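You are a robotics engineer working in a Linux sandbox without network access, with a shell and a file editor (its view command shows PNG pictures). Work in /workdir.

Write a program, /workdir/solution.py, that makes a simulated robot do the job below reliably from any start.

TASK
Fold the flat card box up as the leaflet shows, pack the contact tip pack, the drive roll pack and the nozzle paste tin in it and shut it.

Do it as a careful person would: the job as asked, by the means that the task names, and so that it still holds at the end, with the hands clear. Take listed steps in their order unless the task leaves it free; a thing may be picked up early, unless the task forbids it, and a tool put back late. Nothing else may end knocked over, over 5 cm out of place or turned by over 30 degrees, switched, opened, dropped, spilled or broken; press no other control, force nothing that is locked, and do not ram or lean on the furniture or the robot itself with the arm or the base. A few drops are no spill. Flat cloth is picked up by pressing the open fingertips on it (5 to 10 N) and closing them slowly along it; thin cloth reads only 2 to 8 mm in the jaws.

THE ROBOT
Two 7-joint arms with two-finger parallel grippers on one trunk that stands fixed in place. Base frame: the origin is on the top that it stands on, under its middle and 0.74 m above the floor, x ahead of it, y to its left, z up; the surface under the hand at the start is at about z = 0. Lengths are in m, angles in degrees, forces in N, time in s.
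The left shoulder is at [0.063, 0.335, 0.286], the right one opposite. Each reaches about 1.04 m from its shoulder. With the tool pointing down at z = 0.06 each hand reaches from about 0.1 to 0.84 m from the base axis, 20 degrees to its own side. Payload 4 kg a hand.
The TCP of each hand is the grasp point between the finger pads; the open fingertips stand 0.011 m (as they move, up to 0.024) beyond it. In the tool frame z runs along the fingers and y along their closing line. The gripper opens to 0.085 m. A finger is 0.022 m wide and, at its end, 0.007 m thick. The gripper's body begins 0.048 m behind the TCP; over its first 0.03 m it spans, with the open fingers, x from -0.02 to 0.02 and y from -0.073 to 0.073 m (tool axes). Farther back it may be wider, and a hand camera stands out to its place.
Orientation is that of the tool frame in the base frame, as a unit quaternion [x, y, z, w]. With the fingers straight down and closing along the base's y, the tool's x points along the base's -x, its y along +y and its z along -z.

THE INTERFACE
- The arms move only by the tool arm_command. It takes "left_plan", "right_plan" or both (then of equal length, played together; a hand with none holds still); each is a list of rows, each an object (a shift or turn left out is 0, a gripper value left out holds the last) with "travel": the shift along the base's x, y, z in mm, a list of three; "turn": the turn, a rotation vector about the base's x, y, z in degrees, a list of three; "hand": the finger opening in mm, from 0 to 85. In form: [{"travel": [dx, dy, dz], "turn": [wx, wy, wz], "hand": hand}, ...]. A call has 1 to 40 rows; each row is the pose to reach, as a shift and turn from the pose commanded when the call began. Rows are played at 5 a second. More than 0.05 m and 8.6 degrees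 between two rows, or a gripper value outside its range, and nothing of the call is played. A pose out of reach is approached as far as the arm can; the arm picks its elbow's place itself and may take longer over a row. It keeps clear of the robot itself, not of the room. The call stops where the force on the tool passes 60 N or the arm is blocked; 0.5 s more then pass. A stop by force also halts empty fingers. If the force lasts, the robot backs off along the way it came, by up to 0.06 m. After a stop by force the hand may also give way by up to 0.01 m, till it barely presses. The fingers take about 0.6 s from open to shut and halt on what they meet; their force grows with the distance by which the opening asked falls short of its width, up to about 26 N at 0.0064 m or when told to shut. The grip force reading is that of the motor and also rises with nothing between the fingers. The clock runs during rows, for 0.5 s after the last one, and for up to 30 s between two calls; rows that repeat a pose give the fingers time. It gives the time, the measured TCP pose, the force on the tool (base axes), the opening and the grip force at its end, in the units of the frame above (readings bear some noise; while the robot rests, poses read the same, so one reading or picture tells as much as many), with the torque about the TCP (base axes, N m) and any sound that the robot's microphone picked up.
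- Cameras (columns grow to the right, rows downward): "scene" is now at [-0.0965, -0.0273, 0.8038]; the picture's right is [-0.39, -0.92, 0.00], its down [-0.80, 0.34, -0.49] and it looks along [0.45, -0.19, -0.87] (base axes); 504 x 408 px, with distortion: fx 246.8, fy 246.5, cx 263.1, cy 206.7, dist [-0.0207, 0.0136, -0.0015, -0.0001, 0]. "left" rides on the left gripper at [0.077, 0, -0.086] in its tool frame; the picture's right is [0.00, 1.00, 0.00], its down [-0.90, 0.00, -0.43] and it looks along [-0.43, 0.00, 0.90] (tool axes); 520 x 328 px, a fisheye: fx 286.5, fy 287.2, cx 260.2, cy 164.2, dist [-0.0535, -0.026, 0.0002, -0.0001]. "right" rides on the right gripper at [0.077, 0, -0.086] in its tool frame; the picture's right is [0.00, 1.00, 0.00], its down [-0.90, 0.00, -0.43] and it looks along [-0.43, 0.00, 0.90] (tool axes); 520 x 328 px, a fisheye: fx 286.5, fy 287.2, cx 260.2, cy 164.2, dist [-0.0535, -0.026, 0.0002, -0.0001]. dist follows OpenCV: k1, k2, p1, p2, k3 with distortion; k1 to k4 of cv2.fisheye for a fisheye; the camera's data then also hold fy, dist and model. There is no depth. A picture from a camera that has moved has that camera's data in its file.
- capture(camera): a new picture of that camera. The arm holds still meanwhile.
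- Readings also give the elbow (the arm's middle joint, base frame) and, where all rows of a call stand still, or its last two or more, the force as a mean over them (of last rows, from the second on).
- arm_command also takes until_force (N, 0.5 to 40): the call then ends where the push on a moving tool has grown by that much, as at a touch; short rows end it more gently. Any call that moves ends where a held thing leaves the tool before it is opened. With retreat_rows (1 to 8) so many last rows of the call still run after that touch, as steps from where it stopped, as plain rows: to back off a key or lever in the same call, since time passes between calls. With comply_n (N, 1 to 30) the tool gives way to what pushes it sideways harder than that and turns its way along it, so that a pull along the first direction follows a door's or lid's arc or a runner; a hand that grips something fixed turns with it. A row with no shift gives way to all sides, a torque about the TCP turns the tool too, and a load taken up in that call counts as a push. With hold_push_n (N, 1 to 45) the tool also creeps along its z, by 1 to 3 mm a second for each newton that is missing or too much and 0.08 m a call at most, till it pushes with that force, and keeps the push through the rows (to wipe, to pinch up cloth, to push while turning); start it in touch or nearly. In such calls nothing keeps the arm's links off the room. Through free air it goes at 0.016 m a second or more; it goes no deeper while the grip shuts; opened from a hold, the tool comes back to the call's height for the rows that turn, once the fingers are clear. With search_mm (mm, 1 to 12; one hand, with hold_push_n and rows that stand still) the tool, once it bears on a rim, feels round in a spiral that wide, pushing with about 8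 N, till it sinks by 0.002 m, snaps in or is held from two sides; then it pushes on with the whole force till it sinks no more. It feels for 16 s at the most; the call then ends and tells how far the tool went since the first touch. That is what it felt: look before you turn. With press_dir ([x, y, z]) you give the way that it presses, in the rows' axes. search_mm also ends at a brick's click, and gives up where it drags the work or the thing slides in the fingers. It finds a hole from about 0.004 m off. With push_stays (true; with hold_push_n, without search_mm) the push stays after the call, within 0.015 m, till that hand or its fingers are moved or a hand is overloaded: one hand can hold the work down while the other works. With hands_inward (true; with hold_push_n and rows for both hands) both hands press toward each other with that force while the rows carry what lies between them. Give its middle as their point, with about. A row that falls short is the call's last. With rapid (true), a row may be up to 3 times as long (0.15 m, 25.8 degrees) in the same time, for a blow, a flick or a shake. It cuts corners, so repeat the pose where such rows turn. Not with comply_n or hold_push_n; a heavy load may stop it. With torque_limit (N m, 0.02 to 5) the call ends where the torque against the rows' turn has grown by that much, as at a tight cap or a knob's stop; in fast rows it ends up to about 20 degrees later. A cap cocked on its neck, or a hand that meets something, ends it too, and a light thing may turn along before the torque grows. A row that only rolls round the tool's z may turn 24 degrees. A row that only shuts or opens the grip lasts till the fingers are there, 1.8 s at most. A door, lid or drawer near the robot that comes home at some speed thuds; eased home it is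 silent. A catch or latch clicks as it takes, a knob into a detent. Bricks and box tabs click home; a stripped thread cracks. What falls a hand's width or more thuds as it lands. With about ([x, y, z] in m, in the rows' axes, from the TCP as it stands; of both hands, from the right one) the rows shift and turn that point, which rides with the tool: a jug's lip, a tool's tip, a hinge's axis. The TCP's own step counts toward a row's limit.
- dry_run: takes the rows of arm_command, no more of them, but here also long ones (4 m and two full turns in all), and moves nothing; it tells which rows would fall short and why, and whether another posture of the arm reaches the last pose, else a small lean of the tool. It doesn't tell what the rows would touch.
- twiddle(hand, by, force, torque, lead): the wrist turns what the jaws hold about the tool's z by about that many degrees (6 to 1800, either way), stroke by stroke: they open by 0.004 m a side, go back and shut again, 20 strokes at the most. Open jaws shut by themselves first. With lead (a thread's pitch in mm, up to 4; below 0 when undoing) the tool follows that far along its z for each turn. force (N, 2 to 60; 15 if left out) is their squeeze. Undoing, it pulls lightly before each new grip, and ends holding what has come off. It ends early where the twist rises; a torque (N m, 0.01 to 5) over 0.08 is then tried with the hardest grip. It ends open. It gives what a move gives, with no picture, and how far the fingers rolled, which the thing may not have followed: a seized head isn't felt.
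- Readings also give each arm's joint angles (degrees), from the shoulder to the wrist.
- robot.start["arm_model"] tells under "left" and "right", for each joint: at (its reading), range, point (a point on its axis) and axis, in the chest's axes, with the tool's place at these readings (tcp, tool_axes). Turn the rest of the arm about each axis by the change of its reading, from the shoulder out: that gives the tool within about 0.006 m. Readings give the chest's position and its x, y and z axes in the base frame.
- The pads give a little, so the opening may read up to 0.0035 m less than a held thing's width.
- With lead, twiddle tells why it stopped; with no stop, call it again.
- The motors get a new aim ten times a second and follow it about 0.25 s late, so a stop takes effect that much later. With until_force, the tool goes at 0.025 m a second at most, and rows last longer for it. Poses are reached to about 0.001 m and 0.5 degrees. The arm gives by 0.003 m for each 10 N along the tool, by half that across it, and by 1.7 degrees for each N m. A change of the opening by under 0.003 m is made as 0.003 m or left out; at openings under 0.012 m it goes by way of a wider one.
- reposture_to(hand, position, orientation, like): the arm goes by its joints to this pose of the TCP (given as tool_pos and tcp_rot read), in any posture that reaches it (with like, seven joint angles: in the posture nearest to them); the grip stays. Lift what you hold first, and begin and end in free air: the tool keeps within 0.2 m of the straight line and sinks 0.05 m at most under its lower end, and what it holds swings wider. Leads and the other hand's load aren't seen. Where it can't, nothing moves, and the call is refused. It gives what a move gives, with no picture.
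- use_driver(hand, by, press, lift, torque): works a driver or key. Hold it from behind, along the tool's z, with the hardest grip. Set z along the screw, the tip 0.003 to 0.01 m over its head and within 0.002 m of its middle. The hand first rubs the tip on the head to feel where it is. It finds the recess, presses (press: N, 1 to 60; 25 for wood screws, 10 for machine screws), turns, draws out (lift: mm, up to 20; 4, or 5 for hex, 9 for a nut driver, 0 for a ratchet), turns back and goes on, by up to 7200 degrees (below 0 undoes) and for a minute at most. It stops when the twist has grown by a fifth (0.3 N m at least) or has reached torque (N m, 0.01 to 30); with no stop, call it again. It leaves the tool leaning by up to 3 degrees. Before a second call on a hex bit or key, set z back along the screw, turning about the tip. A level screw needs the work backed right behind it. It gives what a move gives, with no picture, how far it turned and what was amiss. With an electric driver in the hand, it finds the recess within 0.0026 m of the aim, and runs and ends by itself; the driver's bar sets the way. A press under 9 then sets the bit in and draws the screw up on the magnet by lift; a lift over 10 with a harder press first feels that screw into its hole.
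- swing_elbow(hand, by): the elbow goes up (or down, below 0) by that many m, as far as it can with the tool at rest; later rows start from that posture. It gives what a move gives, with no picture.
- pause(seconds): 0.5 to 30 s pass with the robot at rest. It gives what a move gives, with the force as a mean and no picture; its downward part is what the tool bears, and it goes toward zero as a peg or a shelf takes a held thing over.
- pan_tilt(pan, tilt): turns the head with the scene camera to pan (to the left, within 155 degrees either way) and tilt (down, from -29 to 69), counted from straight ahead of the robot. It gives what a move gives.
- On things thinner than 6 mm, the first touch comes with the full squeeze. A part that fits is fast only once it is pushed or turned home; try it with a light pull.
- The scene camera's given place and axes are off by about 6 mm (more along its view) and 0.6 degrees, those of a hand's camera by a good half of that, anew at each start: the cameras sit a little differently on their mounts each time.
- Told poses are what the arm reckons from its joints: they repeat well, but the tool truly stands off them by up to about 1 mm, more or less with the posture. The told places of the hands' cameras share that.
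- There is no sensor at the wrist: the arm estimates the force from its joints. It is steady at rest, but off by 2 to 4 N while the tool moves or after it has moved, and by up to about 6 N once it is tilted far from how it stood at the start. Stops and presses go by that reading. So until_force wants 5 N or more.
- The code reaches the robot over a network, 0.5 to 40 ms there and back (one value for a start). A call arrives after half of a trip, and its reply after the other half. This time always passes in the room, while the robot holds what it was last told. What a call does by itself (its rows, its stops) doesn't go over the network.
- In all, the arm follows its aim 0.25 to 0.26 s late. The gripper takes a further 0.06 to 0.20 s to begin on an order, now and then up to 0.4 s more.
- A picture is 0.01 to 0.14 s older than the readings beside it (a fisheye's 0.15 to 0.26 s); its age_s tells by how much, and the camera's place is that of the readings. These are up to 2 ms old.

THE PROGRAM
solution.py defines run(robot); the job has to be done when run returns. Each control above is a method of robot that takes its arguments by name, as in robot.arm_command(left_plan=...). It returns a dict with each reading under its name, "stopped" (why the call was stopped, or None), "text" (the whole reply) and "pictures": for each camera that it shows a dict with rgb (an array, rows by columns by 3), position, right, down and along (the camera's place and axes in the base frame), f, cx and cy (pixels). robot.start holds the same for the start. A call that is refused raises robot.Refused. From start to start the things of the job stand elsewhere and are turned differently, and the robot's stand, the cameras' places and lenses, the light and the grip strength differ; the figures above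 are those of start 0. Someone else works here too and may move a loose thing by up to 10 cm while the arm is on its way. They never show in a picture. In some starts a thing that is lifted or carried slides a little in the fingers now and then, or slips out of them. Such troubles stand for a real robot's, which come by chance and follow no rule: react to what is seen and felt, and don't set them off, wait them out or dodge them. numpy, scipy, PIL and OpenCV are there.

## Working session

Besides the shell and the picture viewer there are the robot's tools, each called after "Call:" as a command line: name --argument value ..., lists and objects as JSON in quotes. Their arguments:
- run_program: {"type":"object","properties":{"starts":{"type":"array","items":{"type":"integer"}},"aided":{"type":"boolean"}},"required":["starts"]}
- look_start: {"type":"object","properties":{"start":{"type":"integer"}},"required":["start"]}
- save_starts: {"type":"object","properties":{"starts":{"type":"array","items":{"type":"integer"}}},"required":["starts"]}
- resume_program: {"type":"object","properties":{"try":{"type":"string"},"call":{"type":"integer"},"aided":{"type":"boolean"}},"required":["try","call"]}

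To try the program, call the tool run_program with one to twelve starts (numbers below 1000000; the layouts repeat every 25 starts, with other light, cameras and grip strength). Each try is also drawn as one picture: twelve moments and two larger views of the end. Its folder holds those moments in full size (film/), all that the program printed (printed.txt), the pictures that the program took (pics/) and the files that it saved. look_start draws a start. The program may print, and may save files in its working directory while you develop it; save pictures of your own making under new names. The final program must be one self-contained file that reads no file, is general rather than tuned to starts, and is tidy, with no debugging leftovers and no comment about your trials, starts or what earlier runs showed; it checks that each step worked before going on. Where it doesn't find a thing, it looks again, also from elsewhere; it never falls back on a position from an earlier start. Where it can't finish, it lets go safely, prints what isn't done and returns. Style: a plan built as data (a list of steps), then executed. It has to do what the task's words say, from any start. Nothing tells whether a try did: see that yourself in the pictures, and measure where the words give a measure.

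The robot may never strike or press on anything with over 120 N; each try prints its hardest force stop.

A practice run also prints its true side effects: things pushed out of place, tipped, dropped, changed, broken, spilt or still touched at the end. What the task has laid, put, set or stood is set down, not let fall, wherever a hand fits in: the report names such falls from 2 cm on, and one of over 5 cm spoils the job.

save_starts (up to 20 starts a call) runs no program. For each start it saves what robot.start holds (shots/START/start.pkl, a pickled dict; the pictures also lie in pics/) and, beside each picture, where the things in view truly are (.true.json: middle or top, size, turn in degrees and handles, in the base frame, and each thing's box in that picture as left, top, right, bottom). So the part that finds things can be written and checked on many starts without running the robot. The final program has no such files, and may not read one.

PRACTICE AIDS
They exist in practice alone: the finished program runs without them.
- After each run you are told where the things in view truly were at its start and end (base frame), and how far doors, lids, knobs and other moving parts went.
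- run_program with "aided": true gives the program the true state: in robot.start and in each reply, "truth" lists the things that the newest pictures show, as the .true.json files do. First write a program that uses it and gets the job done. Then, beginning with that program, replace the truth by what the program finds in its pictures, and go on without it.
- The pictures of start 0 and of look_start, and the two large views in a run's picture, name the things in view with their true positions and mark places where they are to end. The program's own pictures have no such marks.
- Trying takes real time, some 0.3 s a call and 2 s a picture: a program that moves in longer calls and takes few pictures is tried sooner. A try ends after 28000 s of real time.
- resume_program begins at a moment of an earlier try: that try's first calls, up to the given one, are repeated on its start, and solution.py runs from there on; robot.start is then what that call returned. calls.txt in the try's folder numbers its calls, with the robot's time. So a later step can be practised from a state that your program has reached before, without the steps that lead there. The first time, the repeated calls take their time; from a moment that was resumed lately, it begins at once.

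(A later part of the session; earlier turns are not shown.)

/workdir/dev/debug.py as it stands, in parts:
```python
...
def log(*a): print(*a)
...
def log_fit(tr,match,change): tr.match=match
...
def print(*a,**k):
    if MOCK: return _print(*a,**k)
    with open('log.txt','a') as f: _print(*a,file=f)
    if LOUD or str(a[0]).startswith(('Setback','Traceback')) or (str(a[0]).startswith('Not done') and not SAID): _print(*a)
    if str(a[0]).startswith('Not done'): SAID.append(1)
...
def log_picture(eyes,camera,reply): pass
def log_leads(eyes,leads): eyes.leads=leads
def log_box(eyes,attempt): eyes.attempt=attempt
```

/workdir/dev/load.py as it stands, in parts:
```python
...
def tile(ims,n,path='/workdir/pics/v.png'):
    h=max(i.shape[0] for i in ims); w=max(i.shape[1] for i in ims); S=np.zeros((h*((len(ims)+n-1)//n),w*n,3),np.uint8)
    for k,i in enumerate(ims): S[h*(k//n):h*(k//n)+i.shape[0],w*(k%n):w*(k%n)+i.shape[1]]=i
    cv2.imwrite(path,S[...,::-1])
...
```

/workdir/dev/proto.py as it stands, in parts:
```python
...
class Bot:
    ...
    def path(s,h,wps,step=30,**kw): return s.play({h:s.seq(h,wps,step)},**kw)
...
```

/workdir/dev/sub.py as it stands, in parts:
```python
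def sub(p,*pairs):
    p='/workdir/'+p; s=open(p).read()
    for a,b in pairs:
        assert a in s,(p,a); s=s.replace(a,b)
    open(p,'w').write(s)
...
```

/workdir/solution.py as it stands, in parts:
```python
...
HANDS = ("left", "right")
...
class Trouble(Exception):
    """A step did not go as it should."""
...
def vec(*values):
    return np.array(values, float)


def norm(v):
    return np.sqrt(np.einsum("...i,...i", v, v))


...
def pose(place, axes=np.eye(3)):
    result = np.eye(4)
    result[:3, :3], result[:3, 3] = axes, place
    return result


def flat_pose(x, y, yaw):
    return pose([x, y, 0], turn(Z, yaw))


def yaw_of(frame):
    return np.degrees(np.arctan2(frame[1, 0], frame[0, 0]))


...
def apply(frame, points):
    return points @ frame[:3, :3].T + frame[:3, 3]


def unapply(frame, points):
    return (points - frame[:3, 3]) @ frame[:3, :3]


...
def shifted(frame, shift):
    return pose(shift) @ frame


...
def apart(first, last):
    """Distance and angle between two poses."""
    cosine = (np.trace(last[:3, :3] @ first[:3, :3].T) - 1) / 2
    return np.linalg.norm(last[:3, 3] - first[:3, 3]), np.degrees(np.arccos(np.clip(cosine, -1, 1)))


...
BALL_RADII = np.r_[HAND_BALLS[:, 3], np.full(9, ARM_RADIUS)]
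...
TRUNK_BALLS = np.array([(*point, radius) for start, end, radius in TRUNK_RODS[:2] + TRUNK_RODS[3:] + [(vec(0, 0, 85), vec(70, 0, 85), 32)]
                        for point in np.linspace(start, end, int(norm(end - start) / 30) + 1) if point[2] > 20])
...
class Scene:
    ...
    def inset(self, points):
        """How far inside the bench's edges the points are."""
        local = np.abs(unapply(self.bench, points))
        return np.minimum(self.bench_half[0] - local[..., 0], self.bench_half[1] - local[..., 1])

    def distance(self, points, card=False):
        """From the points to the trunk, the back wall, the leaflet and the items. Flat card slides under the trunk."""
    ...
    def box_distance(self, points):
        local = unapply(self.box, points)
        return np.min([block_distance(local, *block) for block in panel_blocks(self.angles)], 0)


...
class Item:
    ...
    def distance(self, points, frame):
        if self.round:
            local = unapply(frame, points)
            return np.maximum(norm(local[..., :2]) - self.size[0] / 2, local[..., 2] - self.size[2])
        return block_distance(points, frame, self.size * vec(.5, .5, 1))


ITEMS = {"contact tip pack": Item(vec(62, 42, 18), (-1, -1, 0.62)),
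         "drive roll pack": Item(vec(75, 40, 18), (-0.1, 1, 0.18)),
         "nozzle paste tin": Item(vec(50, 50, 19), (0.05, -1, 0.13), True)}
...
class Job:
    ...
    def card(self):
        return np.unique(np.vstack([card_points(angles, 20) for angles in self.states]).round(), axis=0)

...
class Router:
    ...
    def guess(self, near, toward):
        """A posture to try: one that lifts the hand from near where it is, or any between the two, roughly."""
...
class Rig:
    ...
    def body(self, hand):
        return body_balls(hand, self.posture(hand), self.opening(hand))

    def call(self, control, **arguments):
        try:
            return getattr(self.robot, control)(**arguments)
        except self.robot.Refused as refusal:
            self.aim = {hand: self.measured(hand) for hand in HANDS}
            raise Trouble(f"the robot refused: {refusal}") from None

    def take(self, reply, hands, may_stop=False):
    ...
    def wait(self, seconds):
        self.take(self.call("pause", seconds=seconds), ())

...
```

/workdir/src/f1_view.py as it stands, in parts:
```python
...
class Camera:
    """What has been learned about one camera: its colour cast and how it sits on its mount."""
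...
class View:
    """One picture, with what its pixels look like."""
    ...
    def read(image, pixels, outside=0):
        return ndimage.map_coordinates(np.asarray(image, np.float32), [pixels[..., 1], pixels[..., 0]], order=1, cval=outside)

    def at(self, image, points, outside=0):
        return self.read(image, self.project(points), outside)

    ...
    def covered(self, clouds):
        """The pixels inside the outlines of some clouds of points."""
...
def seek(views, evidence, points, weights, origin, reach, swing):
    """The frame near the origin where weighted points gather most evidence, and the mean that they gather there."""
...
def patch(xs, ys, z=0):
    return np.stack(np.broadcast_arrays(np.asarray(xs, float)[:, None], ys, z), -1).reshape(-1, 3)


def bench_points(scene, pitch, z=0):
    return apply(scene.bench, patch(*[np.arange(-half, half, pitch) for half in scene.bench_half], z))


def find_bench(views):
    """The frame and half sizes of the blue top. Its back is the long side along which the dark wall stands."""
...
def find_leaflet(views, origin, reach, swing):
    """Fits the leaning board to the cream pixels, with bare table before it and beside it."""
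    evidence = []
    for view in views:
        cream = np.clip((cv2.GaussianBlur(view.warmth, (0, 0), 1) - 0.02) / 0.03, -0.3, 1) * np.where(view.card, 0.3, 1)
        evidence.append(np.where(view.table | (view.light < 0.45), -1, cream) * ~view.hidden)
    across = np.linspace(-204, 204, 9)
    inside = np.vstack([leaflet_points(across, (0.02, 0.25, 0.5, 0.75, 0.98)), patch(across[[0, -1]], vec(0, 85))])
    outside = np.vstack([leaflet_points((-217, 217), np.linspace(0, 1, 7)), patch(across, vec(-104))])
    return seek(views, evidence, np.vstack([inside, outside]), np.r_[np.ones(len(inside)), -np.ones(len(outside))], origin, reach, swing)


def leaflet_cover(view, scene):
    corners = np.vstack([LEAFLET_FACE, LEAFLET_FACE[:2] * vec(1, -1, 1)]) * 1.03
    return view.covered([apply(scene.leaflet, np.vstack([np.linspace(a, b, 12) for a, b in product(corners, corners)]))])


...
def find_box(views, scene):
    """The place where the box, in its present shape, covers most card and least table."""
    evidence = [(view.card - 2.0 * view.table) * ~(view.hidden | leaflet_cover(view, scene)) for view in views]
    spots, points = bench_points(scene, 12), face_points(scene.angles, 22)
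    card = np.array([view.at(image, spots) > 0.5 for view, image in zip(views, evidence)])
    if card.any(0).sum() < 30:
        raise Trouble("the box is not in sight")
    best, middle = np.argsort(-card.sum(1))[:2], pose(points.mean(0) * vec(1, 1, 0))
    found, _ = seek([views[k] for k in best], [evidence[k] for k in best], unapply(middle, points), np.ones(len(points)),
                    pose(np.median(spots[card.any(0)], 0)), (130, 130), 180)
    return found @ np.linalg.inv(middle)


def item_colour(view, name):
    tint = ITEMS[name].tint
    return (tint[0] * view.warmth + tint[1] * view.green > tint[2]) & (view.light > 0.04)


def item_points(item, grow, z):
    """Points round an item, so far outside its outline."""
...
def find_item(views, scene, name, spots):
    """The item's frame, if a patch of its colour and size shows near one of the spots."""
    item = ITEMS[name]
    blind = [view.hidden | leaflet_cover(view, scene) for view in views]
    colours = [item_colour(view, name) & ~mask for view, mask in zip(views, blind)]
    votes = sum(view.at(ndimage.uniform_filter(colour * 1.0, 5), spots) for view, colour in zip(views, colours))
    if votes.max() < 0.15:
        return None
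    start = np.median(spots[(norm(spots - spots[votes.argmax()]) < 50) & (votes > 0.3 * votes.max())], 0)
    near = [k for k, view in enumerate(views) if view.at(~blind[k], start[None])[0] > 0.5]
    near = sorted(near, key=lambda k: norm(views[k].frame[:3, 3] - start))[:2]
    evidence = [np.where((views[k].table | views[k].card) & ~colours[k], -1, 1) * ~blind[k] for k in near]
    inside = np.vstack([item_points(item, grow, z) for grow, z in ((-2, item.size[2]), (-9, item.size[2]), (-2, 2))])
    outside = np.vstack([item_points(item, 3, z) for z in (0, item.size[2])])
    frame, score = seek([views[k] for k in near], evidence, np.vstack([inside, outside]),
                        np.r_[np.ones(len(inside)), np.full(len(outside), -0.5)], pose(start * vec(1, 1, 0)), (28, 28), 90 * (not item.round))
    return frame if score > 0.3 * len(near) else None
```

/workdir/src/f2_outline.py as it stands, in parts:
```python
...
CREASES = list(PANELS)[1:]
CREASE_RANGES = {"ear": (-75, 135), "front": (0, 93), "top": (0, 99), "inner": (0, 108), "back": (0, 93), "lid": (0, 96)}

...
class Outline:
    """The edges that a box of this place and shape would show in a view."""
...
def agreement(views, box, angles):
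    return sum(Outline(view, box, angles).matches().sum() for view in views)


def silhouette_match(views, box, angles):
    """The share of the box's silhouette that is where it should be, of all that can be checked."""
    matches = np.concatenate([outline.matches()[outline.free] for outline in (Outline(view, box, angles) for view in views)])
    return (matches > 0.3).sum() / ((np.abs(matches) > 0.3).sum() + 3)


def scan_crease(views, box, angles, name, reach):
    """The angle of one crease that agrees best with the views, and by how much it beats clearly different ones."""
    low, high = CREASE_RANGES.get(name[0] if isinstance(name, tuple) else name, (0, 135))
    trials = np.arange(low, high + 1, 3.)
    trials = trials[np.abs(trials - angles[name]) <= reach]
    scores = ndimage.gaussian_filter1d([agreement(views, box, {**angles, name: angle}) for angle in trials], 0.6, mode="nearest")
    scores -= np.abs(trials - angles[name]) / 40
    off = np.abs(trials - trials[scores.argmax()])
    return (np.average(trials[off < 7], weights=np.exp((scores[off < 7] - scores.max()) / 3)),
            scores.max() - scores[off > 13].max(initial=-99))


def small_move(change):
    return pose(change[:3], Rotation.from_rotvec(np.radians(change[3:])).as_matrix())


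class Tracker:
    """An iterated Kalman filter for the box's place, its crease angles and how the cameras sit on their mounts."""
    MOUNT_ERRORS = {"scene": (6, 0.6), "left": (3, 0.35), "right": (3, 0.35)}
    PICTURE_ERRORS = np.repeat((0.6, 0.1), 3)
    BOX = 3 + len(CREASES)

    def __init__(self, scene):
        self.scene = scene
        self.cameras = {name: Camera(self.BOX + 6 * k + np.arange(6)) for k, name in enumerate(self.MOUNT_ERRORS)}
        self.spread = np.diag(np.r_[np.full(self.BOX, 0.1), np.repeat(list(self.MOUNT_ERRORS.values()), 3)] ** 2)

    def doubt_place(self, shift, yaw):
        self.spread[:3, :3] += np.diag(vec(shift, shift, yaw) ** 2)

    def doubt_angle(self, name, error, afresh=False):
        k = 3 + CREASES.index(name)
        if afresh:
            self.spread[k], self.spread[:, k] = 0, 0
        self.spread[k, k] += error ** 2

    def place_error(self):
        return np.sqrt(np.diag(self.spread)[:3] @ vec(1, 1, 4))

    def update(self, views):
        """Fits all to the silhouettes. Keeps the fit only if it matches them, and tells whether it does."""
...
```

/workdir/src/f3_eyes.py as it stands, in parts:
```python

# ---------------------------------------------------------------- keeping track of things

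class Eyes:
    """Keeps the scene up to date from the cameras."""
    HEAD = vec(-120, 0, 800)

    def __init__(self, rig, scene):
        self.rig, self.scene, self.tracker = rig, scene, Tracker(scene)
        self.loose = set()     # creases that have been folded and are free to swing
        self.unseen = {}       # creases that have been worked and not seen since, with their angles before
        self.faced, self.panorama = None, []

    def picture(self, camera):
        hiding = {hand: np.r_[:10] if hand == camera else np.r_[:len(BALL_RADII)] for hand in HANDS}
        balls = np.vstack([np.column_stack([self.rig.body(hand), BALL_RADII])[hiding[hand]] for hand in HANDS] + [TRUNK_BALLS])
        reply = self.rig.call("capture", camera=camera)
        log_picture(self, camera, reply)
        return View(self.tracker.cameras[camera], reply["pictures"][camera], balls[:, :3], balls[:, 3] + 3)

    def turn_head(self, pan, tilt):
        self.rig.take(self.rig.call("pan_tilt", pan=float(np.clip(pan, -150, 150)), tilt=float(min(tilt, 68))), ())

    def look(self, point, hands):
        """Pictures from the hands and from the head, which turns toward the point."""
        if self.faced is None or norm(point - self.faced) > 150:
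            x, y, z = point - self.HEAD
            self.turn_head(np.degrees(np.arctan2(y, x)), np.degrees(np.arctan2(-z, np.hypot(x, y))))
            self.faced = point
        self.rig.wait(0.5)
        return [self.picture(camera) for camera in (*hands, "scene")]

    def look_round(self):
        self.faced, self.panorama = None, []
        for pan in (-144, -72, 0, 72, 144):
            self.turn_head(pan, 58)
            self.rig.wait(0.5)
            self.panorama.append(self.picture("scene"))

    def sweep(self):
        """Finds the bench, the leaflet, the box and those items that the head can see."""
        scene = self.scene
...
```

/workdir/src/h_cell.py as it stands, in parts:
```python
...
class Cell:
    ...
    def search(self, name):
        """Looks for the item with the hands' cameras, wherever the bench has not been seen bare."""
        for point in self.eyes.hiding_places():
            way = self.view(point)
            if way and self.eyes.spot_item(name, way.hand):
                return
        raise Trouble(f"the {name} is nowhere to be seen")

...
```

```bash
cd /workdir && export OMP_NUM_THREADS=1 OPENBLAS_NUM_THREADS=1 && grep -h "MOVED\|ITEM" runs/06[78]_*/log.txt | python3 -c "
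import sys,re
for l in sys.stdin:
    m=re.search(r'MOVED \[ *(-?[\d.]+) +(-?[\d.]+) *\] (-?\d+)',l)
    if 'ITEM' in l or (m and (float(m[1])**2+float(m[2])**2>300)): print(l.strip()[:150])
"; grep -h "has been moved" runs/06[78]_*/log.txt | head; grep -n -B3 -A3 "has been moved" runs/068_start21/log.txt | cut -c1-170 | head -20
```

```text
look MOVED [  7.  -17.7] -2
look MOVED [ -4.9 -16.8] -6 lid=15
Setback: the box has been moved
Setback: the contact tip pack has been moved (np.float64(70.03570517957252), np.float64(1.0000000000006293))
48-   ! 403.5 stops so far: 1, the hardest at 60 N
49-   ! 405.1 stops so far: 1, the hardest at 60 N
50-  look MOVED [ -1.1 -11.1] 1 back=0 flap=17 lid=-0
51:Setback: the box has been moved
52-choice fold the back wall up and lay the lid back 0.64 left [ 25. 332.   3.] [-0.4  0.  -0.9] hold [25.   0.   7.8] [ 0.   0.4 -0.9]
53-   ! 405.9 stops so far: 1, the hardest at 60 N
54-   ! 406.8 stops so far: 1, the hardest at 60 N
```

```bash
cd /workdir && export OMP_NUM_THREADS=1 OPENBLAS_NUM_THREADS=1 && cat dev/sub.py && python3 - <<'E'
s=open('src/f2_outline.py').read()
s=s[:s.index('def scan_crease(')]
s+='''def scan_crease(views, box, angles, name, reach):
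    """The angle of one crease that agrees best with the views, and by how much it beats clearly different ones.

    The angle given stands unless the views speak against it."""
    low, high = CREASE_RANGES.get(name[0] if isinstance(name, tuple) else name, (0, 135))
    trials = np.arange(low, high + 1, 3.)
    trials = trials[np.abs(trials - angles[name]) <= reach]
    scores = ndimage.gaussian_filter1d([agreement(views, box, {**angles, name: angle}) for angle in trials], 0.6, mode="nearest")
    chances = scores - CLEAR_LEAD * np.minimum(np.abs(trials - angles[name]) / 15, 1)
    off = np.abs(trials - trials[chances.argmax()])
    return (np.average(trials[off < 7], weights=np.exp((chances[off < 7] - chances.max()) / 3)),
            scores[off < 7].max() - scores[off > 13].max(initial=-99))


def small_move(change):
    return pose(change[:3], Rotation.from_rotvec(np.radians(change[3:])).as_matrix())


@dataclass
class Fit:
    match: float
    box: np.ndarray
    angles: dict
    spread: np.ndarray
    change: np.ndarray


class Tracker:
    """An iterated Kalman filter for the box's place, its crease angles and how the cameras sit on their mounts."""
    MOUNT_ERRORS = {"scene": (6, 0.6), "left": (3, 0.35), "right": (3, 0.35)}
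    PICTURE_ERRORS = np.repeat((0.6, 0.1), 3)
    BOX = 3 + len(CREASES)

    def __init__(self, scene):
        self.scene = scene
        self.cameras = {name: Camera(self.BOX + 6 * k + np.arange(6)) for k, name in enumerate(self.MOUNT_ERRORS)}
        self.spread = np.diag(np.r_[np.full(self.BOX, 0.1), np.repeat(list(self.MOUNT_ERRORS.values()), 3)] ** 2)

    def widened(self, shift, yaw, creases):
        """The spread, with more doubt about the box's place and about some creases."""
        errors = np.r_[shift, shift, yaw, [creases.get(name, 0) for name in CREASES]]
        return self.spread + np.diag(np.pad(errors, (0, len(self.spread) - self.BOX)) ** 2)

    def settle(self, name, angle, error):
        k = 3 + CREASES.index(name)
        self.spread[k], self.spread[:, k] = 0, 0
        self.scene.angles[name], self.spread[k, k] = angle, error ** 2

    def place_error(self):
        return np.sqrt(np.diag(self.spread)[:3] @ vec(1, 1, 4))

    def fit(self, views, first_box, first_angles, first_spread):
        """Fits all to the silhouettes, from a first guess."""
        size, box, angles = len(first_spread), first_box, first_angles
        prior = linalg.block_diag(first_spread, np.diag(np.tile(self.PICTURE_ERRORS, len(views)) ** 2))
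        spread, change = prior, np.zeros(len(prior))
        for narrowing in (1, 0.7, 0.45, 0.25, 0.1, 0, 0):
            information = np.linalg.inv(prior)
            pull = -information @ change
            for k, view in enumerate(views):
                outline, columns = Outline(view, box, angles), np.r_[:self.BOX, view.camera.columns, size + 6 * k + np.arange(6)]
                levers = np.zeros((len(outline.points), len(prior)))
                levers[:, columns] = outline.levers()[:, np.r_[:self.BOX + 6, -6:0]]
                unsure = np.sqrt(((levers @ (spread + narrowing ** 2 * prior)) * levers).sum(1))
                chosen, misses = outline.misses(outline.margin + 2.5 * unsure)
                levers, noise = levers[chosen], np.hypot(0.5, 0.3 * outline.pixel[chosen])
                weights = 1 / (noise ** 2 * (1 + len(chosen) / 25) * (1 + (misses / (1.5 * noise + unsure[chosen])) ** 2) ** 2)
                information = information + levers.T * weights @ levers
                pull += levers.T @ (weights * misses)
            spread = np.linalg.inv(information)
            change += spread @ pull
            box = shifted(first_box @ flat_pose(0, 0, change[2]), [*change[:2], 0])
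            angles = {name: first_angles.get(name, 0) + step for name, step in zip(CREASES, change[3:])}
            for view, own in zip(views, change[size:].reshape(-1, 6)):
                view.trim = small_move(change[view.camera.columns] + own)
        match = silhouette_match(views, box, angles)
        for view in views:
            view.trim = np.eye(4)
        log_fit(self, match, change)
        return Fit(match, box, angles, spread[:size, :size], change)

    def adopt(self, fit):
        self.scene.box, self.scene.angles, self.spread = fit.box, fit.angles, fit.spread
        for camera in self.cameras.values():
            camera.mount = camera.mount @ small_move(fit.change[camera.columns])
'''
s=s.replace('''CREASE_RANGES = {''','''CLEAR_LEAD = 3     # so many more edge points must speak for one angle than for another
CREASE_RANGES = {''')
open('src/f2_outline.py','w').write(s)
open('src/f3_eyes.py','w').write('''

# ---------------------------------------------------------------- keeping track of things

HEAD = vec(-120, 0, 800)


class Eyes:
    """Keeps the scene up to date from the cameras."""

    def __init__(self, rig, scene):
        self.rig, self.scene, self.tracker = rig, scene, Tracker(scene)
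        self.loose = set()     # creases that have been folded and are free to swing
        self.unseen = {}       # creases that have been worked and not seen since, with their angles before
        self.lost = True       # whether the box has to be looked for afresh
        self.faced, self.panorama = None, []

    def picture(self, camera):
        hiding = {hand: np.r_[:10] if hand == camera else np.r_[:len(BALL_RADII)] for hand in HANDS}
        balls = np.vstack([np.column_stack([self.rig.body(hand), BALL_RADII])[hiding[hand]] for hand in HANDS] + [TRUNK_BALLS])
        reply = self.rig.call("capture", camera=camera)
        log_picture(self, camera, reply)
        return View(self.tracker.cameras[camera], reply["pictures"][camera], balls[:, :3], balls[:, 3] + 3)

    def turn_head(self, pan, tilt):
        self.rig.take(self.rig.call("pan_tilt", pan=float(np.clip(pan, -150, 150)), tilt=float(min(tilt, 68))), ())

    def look(self, point, hands):
        """Pictures from the hands and from the head, which turns toward the point."""
        if self.faced is None or norm(point - self.faced) > 150:
            x, y, z = point - HEAD
            self.turn_head(np.degrees(np.arctan2(y, x)), np.degrees(np.arctan2(-z, np.hypot(x, y))))
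            self.faced = point
        self.rig.wait(0.5)
        return [self.picture(camera) for camera in (*hands, "scene")]

    def look_round(self):
        self.faced, self.panorama = None, []
        for pan in (-144, -72, 0, 72, 144):
            self.turn_head(pan, 58)
            self.rig.wait(0.5)
            self.panorama.append(self.picture("scene"))

    def find_room(self):
        self.look_round()
        self.scene.bench, self.scene.bench_half = find_bench(self.panorama)
        self.scene.leaflet = find_leaflet(self.panorama, self.scene.bench, self.scene.bench_half - 90, 40)

    def sharpen(self):
        """Goes over the head's pictures again, once it is known how its camera sits."""
        self.scene.leaflet = find_leaflet(self.panorama, self.scene.leaflet, (24, 24), 5)
        self.note_items(self.panorama)

    def doubt(self, shift, yaw, expected=()):
        """Takes note that the box has been handled, and of the angles that this was meant to leave."""
        self.tracker.spread = self.tracker.widened(shift, yaw, dict.fromkeys(self.loose, 3.5))
        for name in expected:
            self.unseen.setdefault(name, self.scene.angles.get(name, 0))
            self.tracker.settle(name, expected[name], 3)
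            self.loose.add(name)

    def lock(self, angles):
        """Takes note of creases that are now held at known angles."""
        for name, angle in angles.items():
            self.tracker.settle(name, angle, 0.6)
            self.unseen.pop(name, None)
            self.loose.discard(name)

    def trial(self, views, box, shift, creases):
        """A fit that begins with a search over the whole range of the creases, given with their earlier angles."""
        expected, leads = self.scene.angles, {}
        guesses = [{**expected, **{name: before + share * (expected[name] - before) for name, before in creases.items()}}
                   for share in np.linspace(1, 0, 9 if creases else 1)]
        angles = max(guesses, key=lambda angles: agreement(views, box, angles) + 2 * CLEAR_LEAD * (angles is guesses[0]))
        for name in sorted(creases, key=CREASES.index):
            angles[name], leads[name] = scan_crease(views, box, angles, name, 360)
        spread = self.tracker.widened(shift, shift / 4, {name: 3 if lead > CLEAR_LEAD else 8 for name, lead in leads.items()})
        return self.tracker.fit(views, box, angles, spread), leads

    def adopt(self, views, fit, leads):
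        """Takes the fit over if it matches the views, and tells whether it does."""
        self.lost = fit.match < 0.8
        if not self.lost:
            self.tracker.adopt(fit)
            for name in leads:
                angle, lead = scan_crease(views, fit.box, fit.angles, name, 18)
                self.tracker.settle(name, angle, 2 if lead > CLEAR_LEAD else 8)
                if min(lead, leads[name] + 2) > CLEAR_LEAD:
                    self.unseen.pop(name, None)
        log_leads(self, leads)
        return not self.lost

    def doubtful_creases(self):
        return {**{name: self.scene.angles[name] for name in self.loose}, **self.unseen}

    def place_box_afresh(self):
        """Finds the box in the head's pictures, whichever way round it lies."""
        views = sorted(self.panorama, key=lambda view: -view.at(view.card, bench_points(self.scene, 20)).sum())[:2]
        trials = [self.trial(views, box, 12, creases) for box in find_box(views, self.scene) for creases in ({}, self.doubtful_creases())]
        if not self.adopt(views, *max(trials, key=lambda trial: trial[0].match)):
            raise Trouble("the box does not look as it should")
        log_box(self, 'afresh')

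    def watch_box(self, hands, within=np.inf):
        """Sees where the box is and how it is folded; it is a setback if it is not within so much of where it was."""
        before = self.scene.box
        views = self.look(apply(before, 60 * Y), hands)
        for shift, creases in ((1.5, self.unseen), (12, self.unseen), (6, self.doubtful_creases())):
            if self.adopt(views, *self.trial(views, before, shift, creases)):
                break
        log_box(self, shift)
        if self.lost or apart(before, self.scene.box) @ vec(1, 2) > within:
            raise Trouble("the box is not where it was")
        self.check_items(views)

    def note_items(self, views, names=ITEMS):
        """Looks for the items all over the bench; gives those that it finds."""
        found = {name: find_item(views, self.scene, name, bench_points(self.scene, 8, 14)) for name in names}
        found = {name: frame for name, frame in found.items() if frame is not None}
        self.scene.items.update(found)
        log_items(self, found)
        return found

    def check_items(self, views):
        """Forgets an item's place if the table is bare there, and looks for it again."""
        for name, frame in list(self.scene.items.items()):
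            if max(view.at(-view.kind, apply(frame, item_points(ITEMS[name], -9, 9))).mean() for view in views) > 0.75:
                del self.scene.items[name]
                log('   gone', name)
                self.note_items(views, [name])

    def spot_item(self, name, point, hands):
        return name in self.note_items(self.look(point, hands), [name])

    def watch_item(self, name, hand, within):
        """How the item's place differs from what was known, as a shift and turn; it is a setback if that is much."""
        before = self.scene.items.pop(name)
        if not self.spot_item(name, before[:3, 3], [hand]):
            raise Trouble(f"the {name} is no longer there")
        now = self.scene.items[name]
        spin = 0 if ITEMS[name].round else (yaw_of(now) - yaw_of(before) + 90) % 180 - 90
        if apart(before, now)[0] > within or abs(spin) > 20:
            raise Trouble(f"the {name} is not where it was")
        return flat_pose(*now[:2, 3], yaw_of(before) + spin) @ np.linalg.inv(before)

    def item_in_box(self, name, hand):
        """The item's frame in the box frame, if it is seen to lie in the box."""
        box = self.scene.box
        found = find_item(self.look(box[:3, 3], [hand]), self.scene, name, apply(box, patch(*[np.arange(-64, 65, 8)] * 2, 17)))
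        return None if found is None else np.linalg.inv(box) @ found

    def likely_places(self, name):
        """Where the head saw most of the item's colour, then the middles of the parts of the bench that it did not see bare."""
        scene, spots = self.scene, bench_points(self.scene, 10, 9)
        spots = spots[(scene.distance(spots) > 15) & (scene.inset(spots) > 30)]
        tint = np.max([view.at(item_tint(view, name) * ~blind_pixels(view, scene), spots) for view in self.panorama], 0)
        places = [spots[tint.argmax()]]
        spots = spots[(np.max([view.at(-view.kind, spots) for view in self.panorama], 0) < 0.5) & (scene.box_distance(spots) > 20)][::2]
        while len(spots) and len(places) < 9:
            near = norm(spots[:, None] - spots) < 170
            cluster = near[near.sum(1).argmax()]
            places.append(spots[cluster].mean(0))
            spots = spots[~cluster]
        return places
''')
import sys; sys.path.insert(0,'dev')
from sub import *
sub('src/f1_view.py',
("np.r_[np.ones(len(inside)), -np.ones(len(outside))], origin, reach, swing)","np.r_[np.ones(len(inside)), -np.ones(len(outside))], origin, reach, swing)[0]"),
('''def leaflet_cover(view, scene):
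''','''def blind_pixels(view, scene):
    """Where the robot or the leaflet hides the bench."""
'''),
("    return view.covered([apply(scene.leaflet","    return view.hidden | view.covered([apply(scene.leaflet"),
('''    """The place where the box, in its present shape, covers most card and least table."""
    evidence = [(view.card - 2.0 * view.table) * ~(view.hidden | leaflet_cover(view, scene)) for view in views]
''','''    """For each quarter turn of the box in its present shape, the place where it covers most card and least table."""
    evidence = [(view.card - 2.0 * view.table) * ~blind_pixels(view, scene) for view in views]
'''),
('''    card = np.array([view.at(image, spots) > 0.5 for view, image in zip(views, evidence)])
    if card.any(0).sum() < 30:
        raise Trouble("the box is not in sight")
    best, middle = np.argsort(-card.sum(1))[:2], pose(points.mean(0) * vec(1, 1, 0))
    found, _ = seek([views[k] for k in best], [evidence[k] for k in best], unapply(middle, points), np.ones(len(points)),
                    pose(np.median(spots[card.any(0)], 0)), (130, 130), 180)
    return found @ np.linalg.inv(middle)


def item_colour(view, name):
    tint = ITEMS[name].tint
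    return (tint[0] * view.warmth + tint[1] * view.green > tint[2]) & (view.light > 0.04)
''','''    card = spots[np.any([view.at(image, spots) > 0.5 for view, image in zip(views, evidence)], 0)]
    if len(card) < 30:
        raise Trouble("the box is not in sight")
    middle = pose(points.mean(0) * vec(1, 1, 0))
    return [seek(views, evidence, unapply(middle, points), np.ones(len(points)), flat_pose(*np.median(card, 0)[:2], yaw), (130, 130), 45)[0]
            @ np.linalg.inv(middle) for yaw in range(0, 360, 90)]


def item_tint(view, name):
    """How strongly the pixels show the item's colour; they count as coloured from 1 on."""
    tint = ITEMS[name].tint
    return (tint[0] * view.warmth + tint[1] * view.green) / tint[2] * (view.light > 0.04)
'''),
('''    blind = [view.hidden | leaflet_cover(view, scene) for view in views]
    colours = [item_colour(view, name) & ~mask for''','''    blind = [blind_pixels(view, scene) for view in views]
    colours = [(item_tint(view, name) > 1) & ~mask for'''))
E
cat > dev/mk.sh <<'E'
#!/bin/bash
# dev build (real eyes, logs errors against truth when aided): dev/mk.sh [extra files]
cd /workdir; cat src/[a-i]*.py dev/debug.py "$@" > solution.py
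E
grep -n "Eyes\|aided" dev/mock.py dev/allmock.sh | head
```

```text
def sub(p,*pairs):
    p='/workdir/'+p; s=open(p).read()
    for a,b in pairs:
        assert a in s,(p,a); s=s.replace(a,b)
    open(p,'w').write(s)
def cut(p,a,b,new):
    p='/workdir/'+p; s=open(p).read(); i=s.index(a); j=s.index(b,i+1) if b else len(s)
    open(p,'w').write(s[:i]+new+s[j:])
```

```bash
cd /workdir && python3 - <<'E'
import json,re
for d in ('068_start2','068_start9'):
    L=open(f'runs/{d}/log.txt').read()
    t=float(re.search(r'Done: fold the back wall.* ([\d.]+) cpu',L)[1])
    rows=[json.loads(l) for l in open(f'runs/{d}/contact.txt')]
    print(d,t)
    for r in rows:
        if t-30<r['t']<t and r['m'][2][3]>12 : print('  ',r['h'],r['t'],round(r['m'][2][3]),round(r['w']*1000,1),r['F'])
E
grep -h "lock\|placed" runs/068_*/log.txt | cut -c1-100 | head -24
```

```text
068_start2 527.0
   right 497.1 80 0.0 [-0.1, -1.1, 2.0]
   right 506.9 26 0.0 [0.3, -1.7, 0.5]
   right 515.6 152 2.9 [2.0, -0.2, 1.3]
   right 518.8 208 2.9 [4.8, -1.1, -3.4]
   right 523.1 27 2.9 [-2.1, -0.9, 2.4]
   right 524.9 132 70.1 [0.8, -1.6, -0.7]
068_start9 547.0
   right 517.5 80 0.0 [-1.1, -1.3, 0.5]
   right 518.6 12 0.0 [-0.5, -0.6, 1.1]
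   right 527.1 31 0.0 [-0.1, 1.4, 0.1]
   right 535.8 156 2.8 [-1.7, -0.7, -0.2]
   right 538.9 212 3.2 [1.4, -4.7, -6.5]
   right 543.3 32 3.2 [-1.1, 3.2, -0.2]
   right 545.0 138 70.0 [-0.5, 0.9, -1.3]
choice roll the front wall over the ears and lock it 0.67 left [ -15. -202.    3.] [ 0.4  0.  -0.9] 
   lock 7 9.5 [-1.8  4.  10.5]  click, click
Done: roll the front wall over the ears and lock it 427.1 cpu 17
choice roll the front wall over the ears and lock it 0.74 right [   0. -202.    3.] [-0.4  0.  -0.9]
   lock 7 9.6 [ 1.3 -1.4  9.5]  click, click
Done: roll the front wall over the ears and lock it 442.6 cpu 14
   placed 42.0 [ 2.8 -1.7  2.1] [ 0.4 -0.1  0.2]
   placed 40.099999999999994 [-0.3 -0.7  1. ] [-0.1 -0.4 -0.2]
   placed 49.7 [ 0.5 -2.   2.9] [ 0.5 -0.2  0.1]
choice roll the front wall over the ears and lock it 0.74 right [ -15. -202.    3.] [ 0.2  0.  -1. ]
   lock 7 9.6 [-3.   0.6 14.1]  click, click
Done: roll the front wall over the ears and lock it 353.8 cpu 11
   placed 42.1 [-0.7 -1.   0.2] [0.3 0.1 4.9]
   placed 40.0 [0.9 0.2 1.3] [0.5 0.4 0. ]
   placed 49.099999999999994 [ 1.5 -0.6  0.6] [-0.5  0.1  0.3]
choice roll the front wall over the ears and lock it 0.71 right [  15. -202.    3.] [-0.2  0.  -1. ]
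   lock 7 9.6 [-2.4 -0.5 11.5]  click, click
Done: roll the front wall over the ears and lock it 386.6 cpu 13
   placed 42.0 [-0.4  0.3 -0.5] [-0.4 -0.   0.5]
   placed 40.0 [-0.4 -0.1  0. ] [ 0.2 -0.2 -0.3]
   placed 49.6 [-2.5 -1.2  0.8] [-0.   0.  -0.1]
choice roll the front wall over the ears and lock it 0.78 right [   0. -202.    3.] [-0.2  0.  -1. ]
   lock 7 12.4 [-2.4  1.4 15.8] 
   lock 5 9.5 [-0.7 -2.2 12.7]  click, click
```

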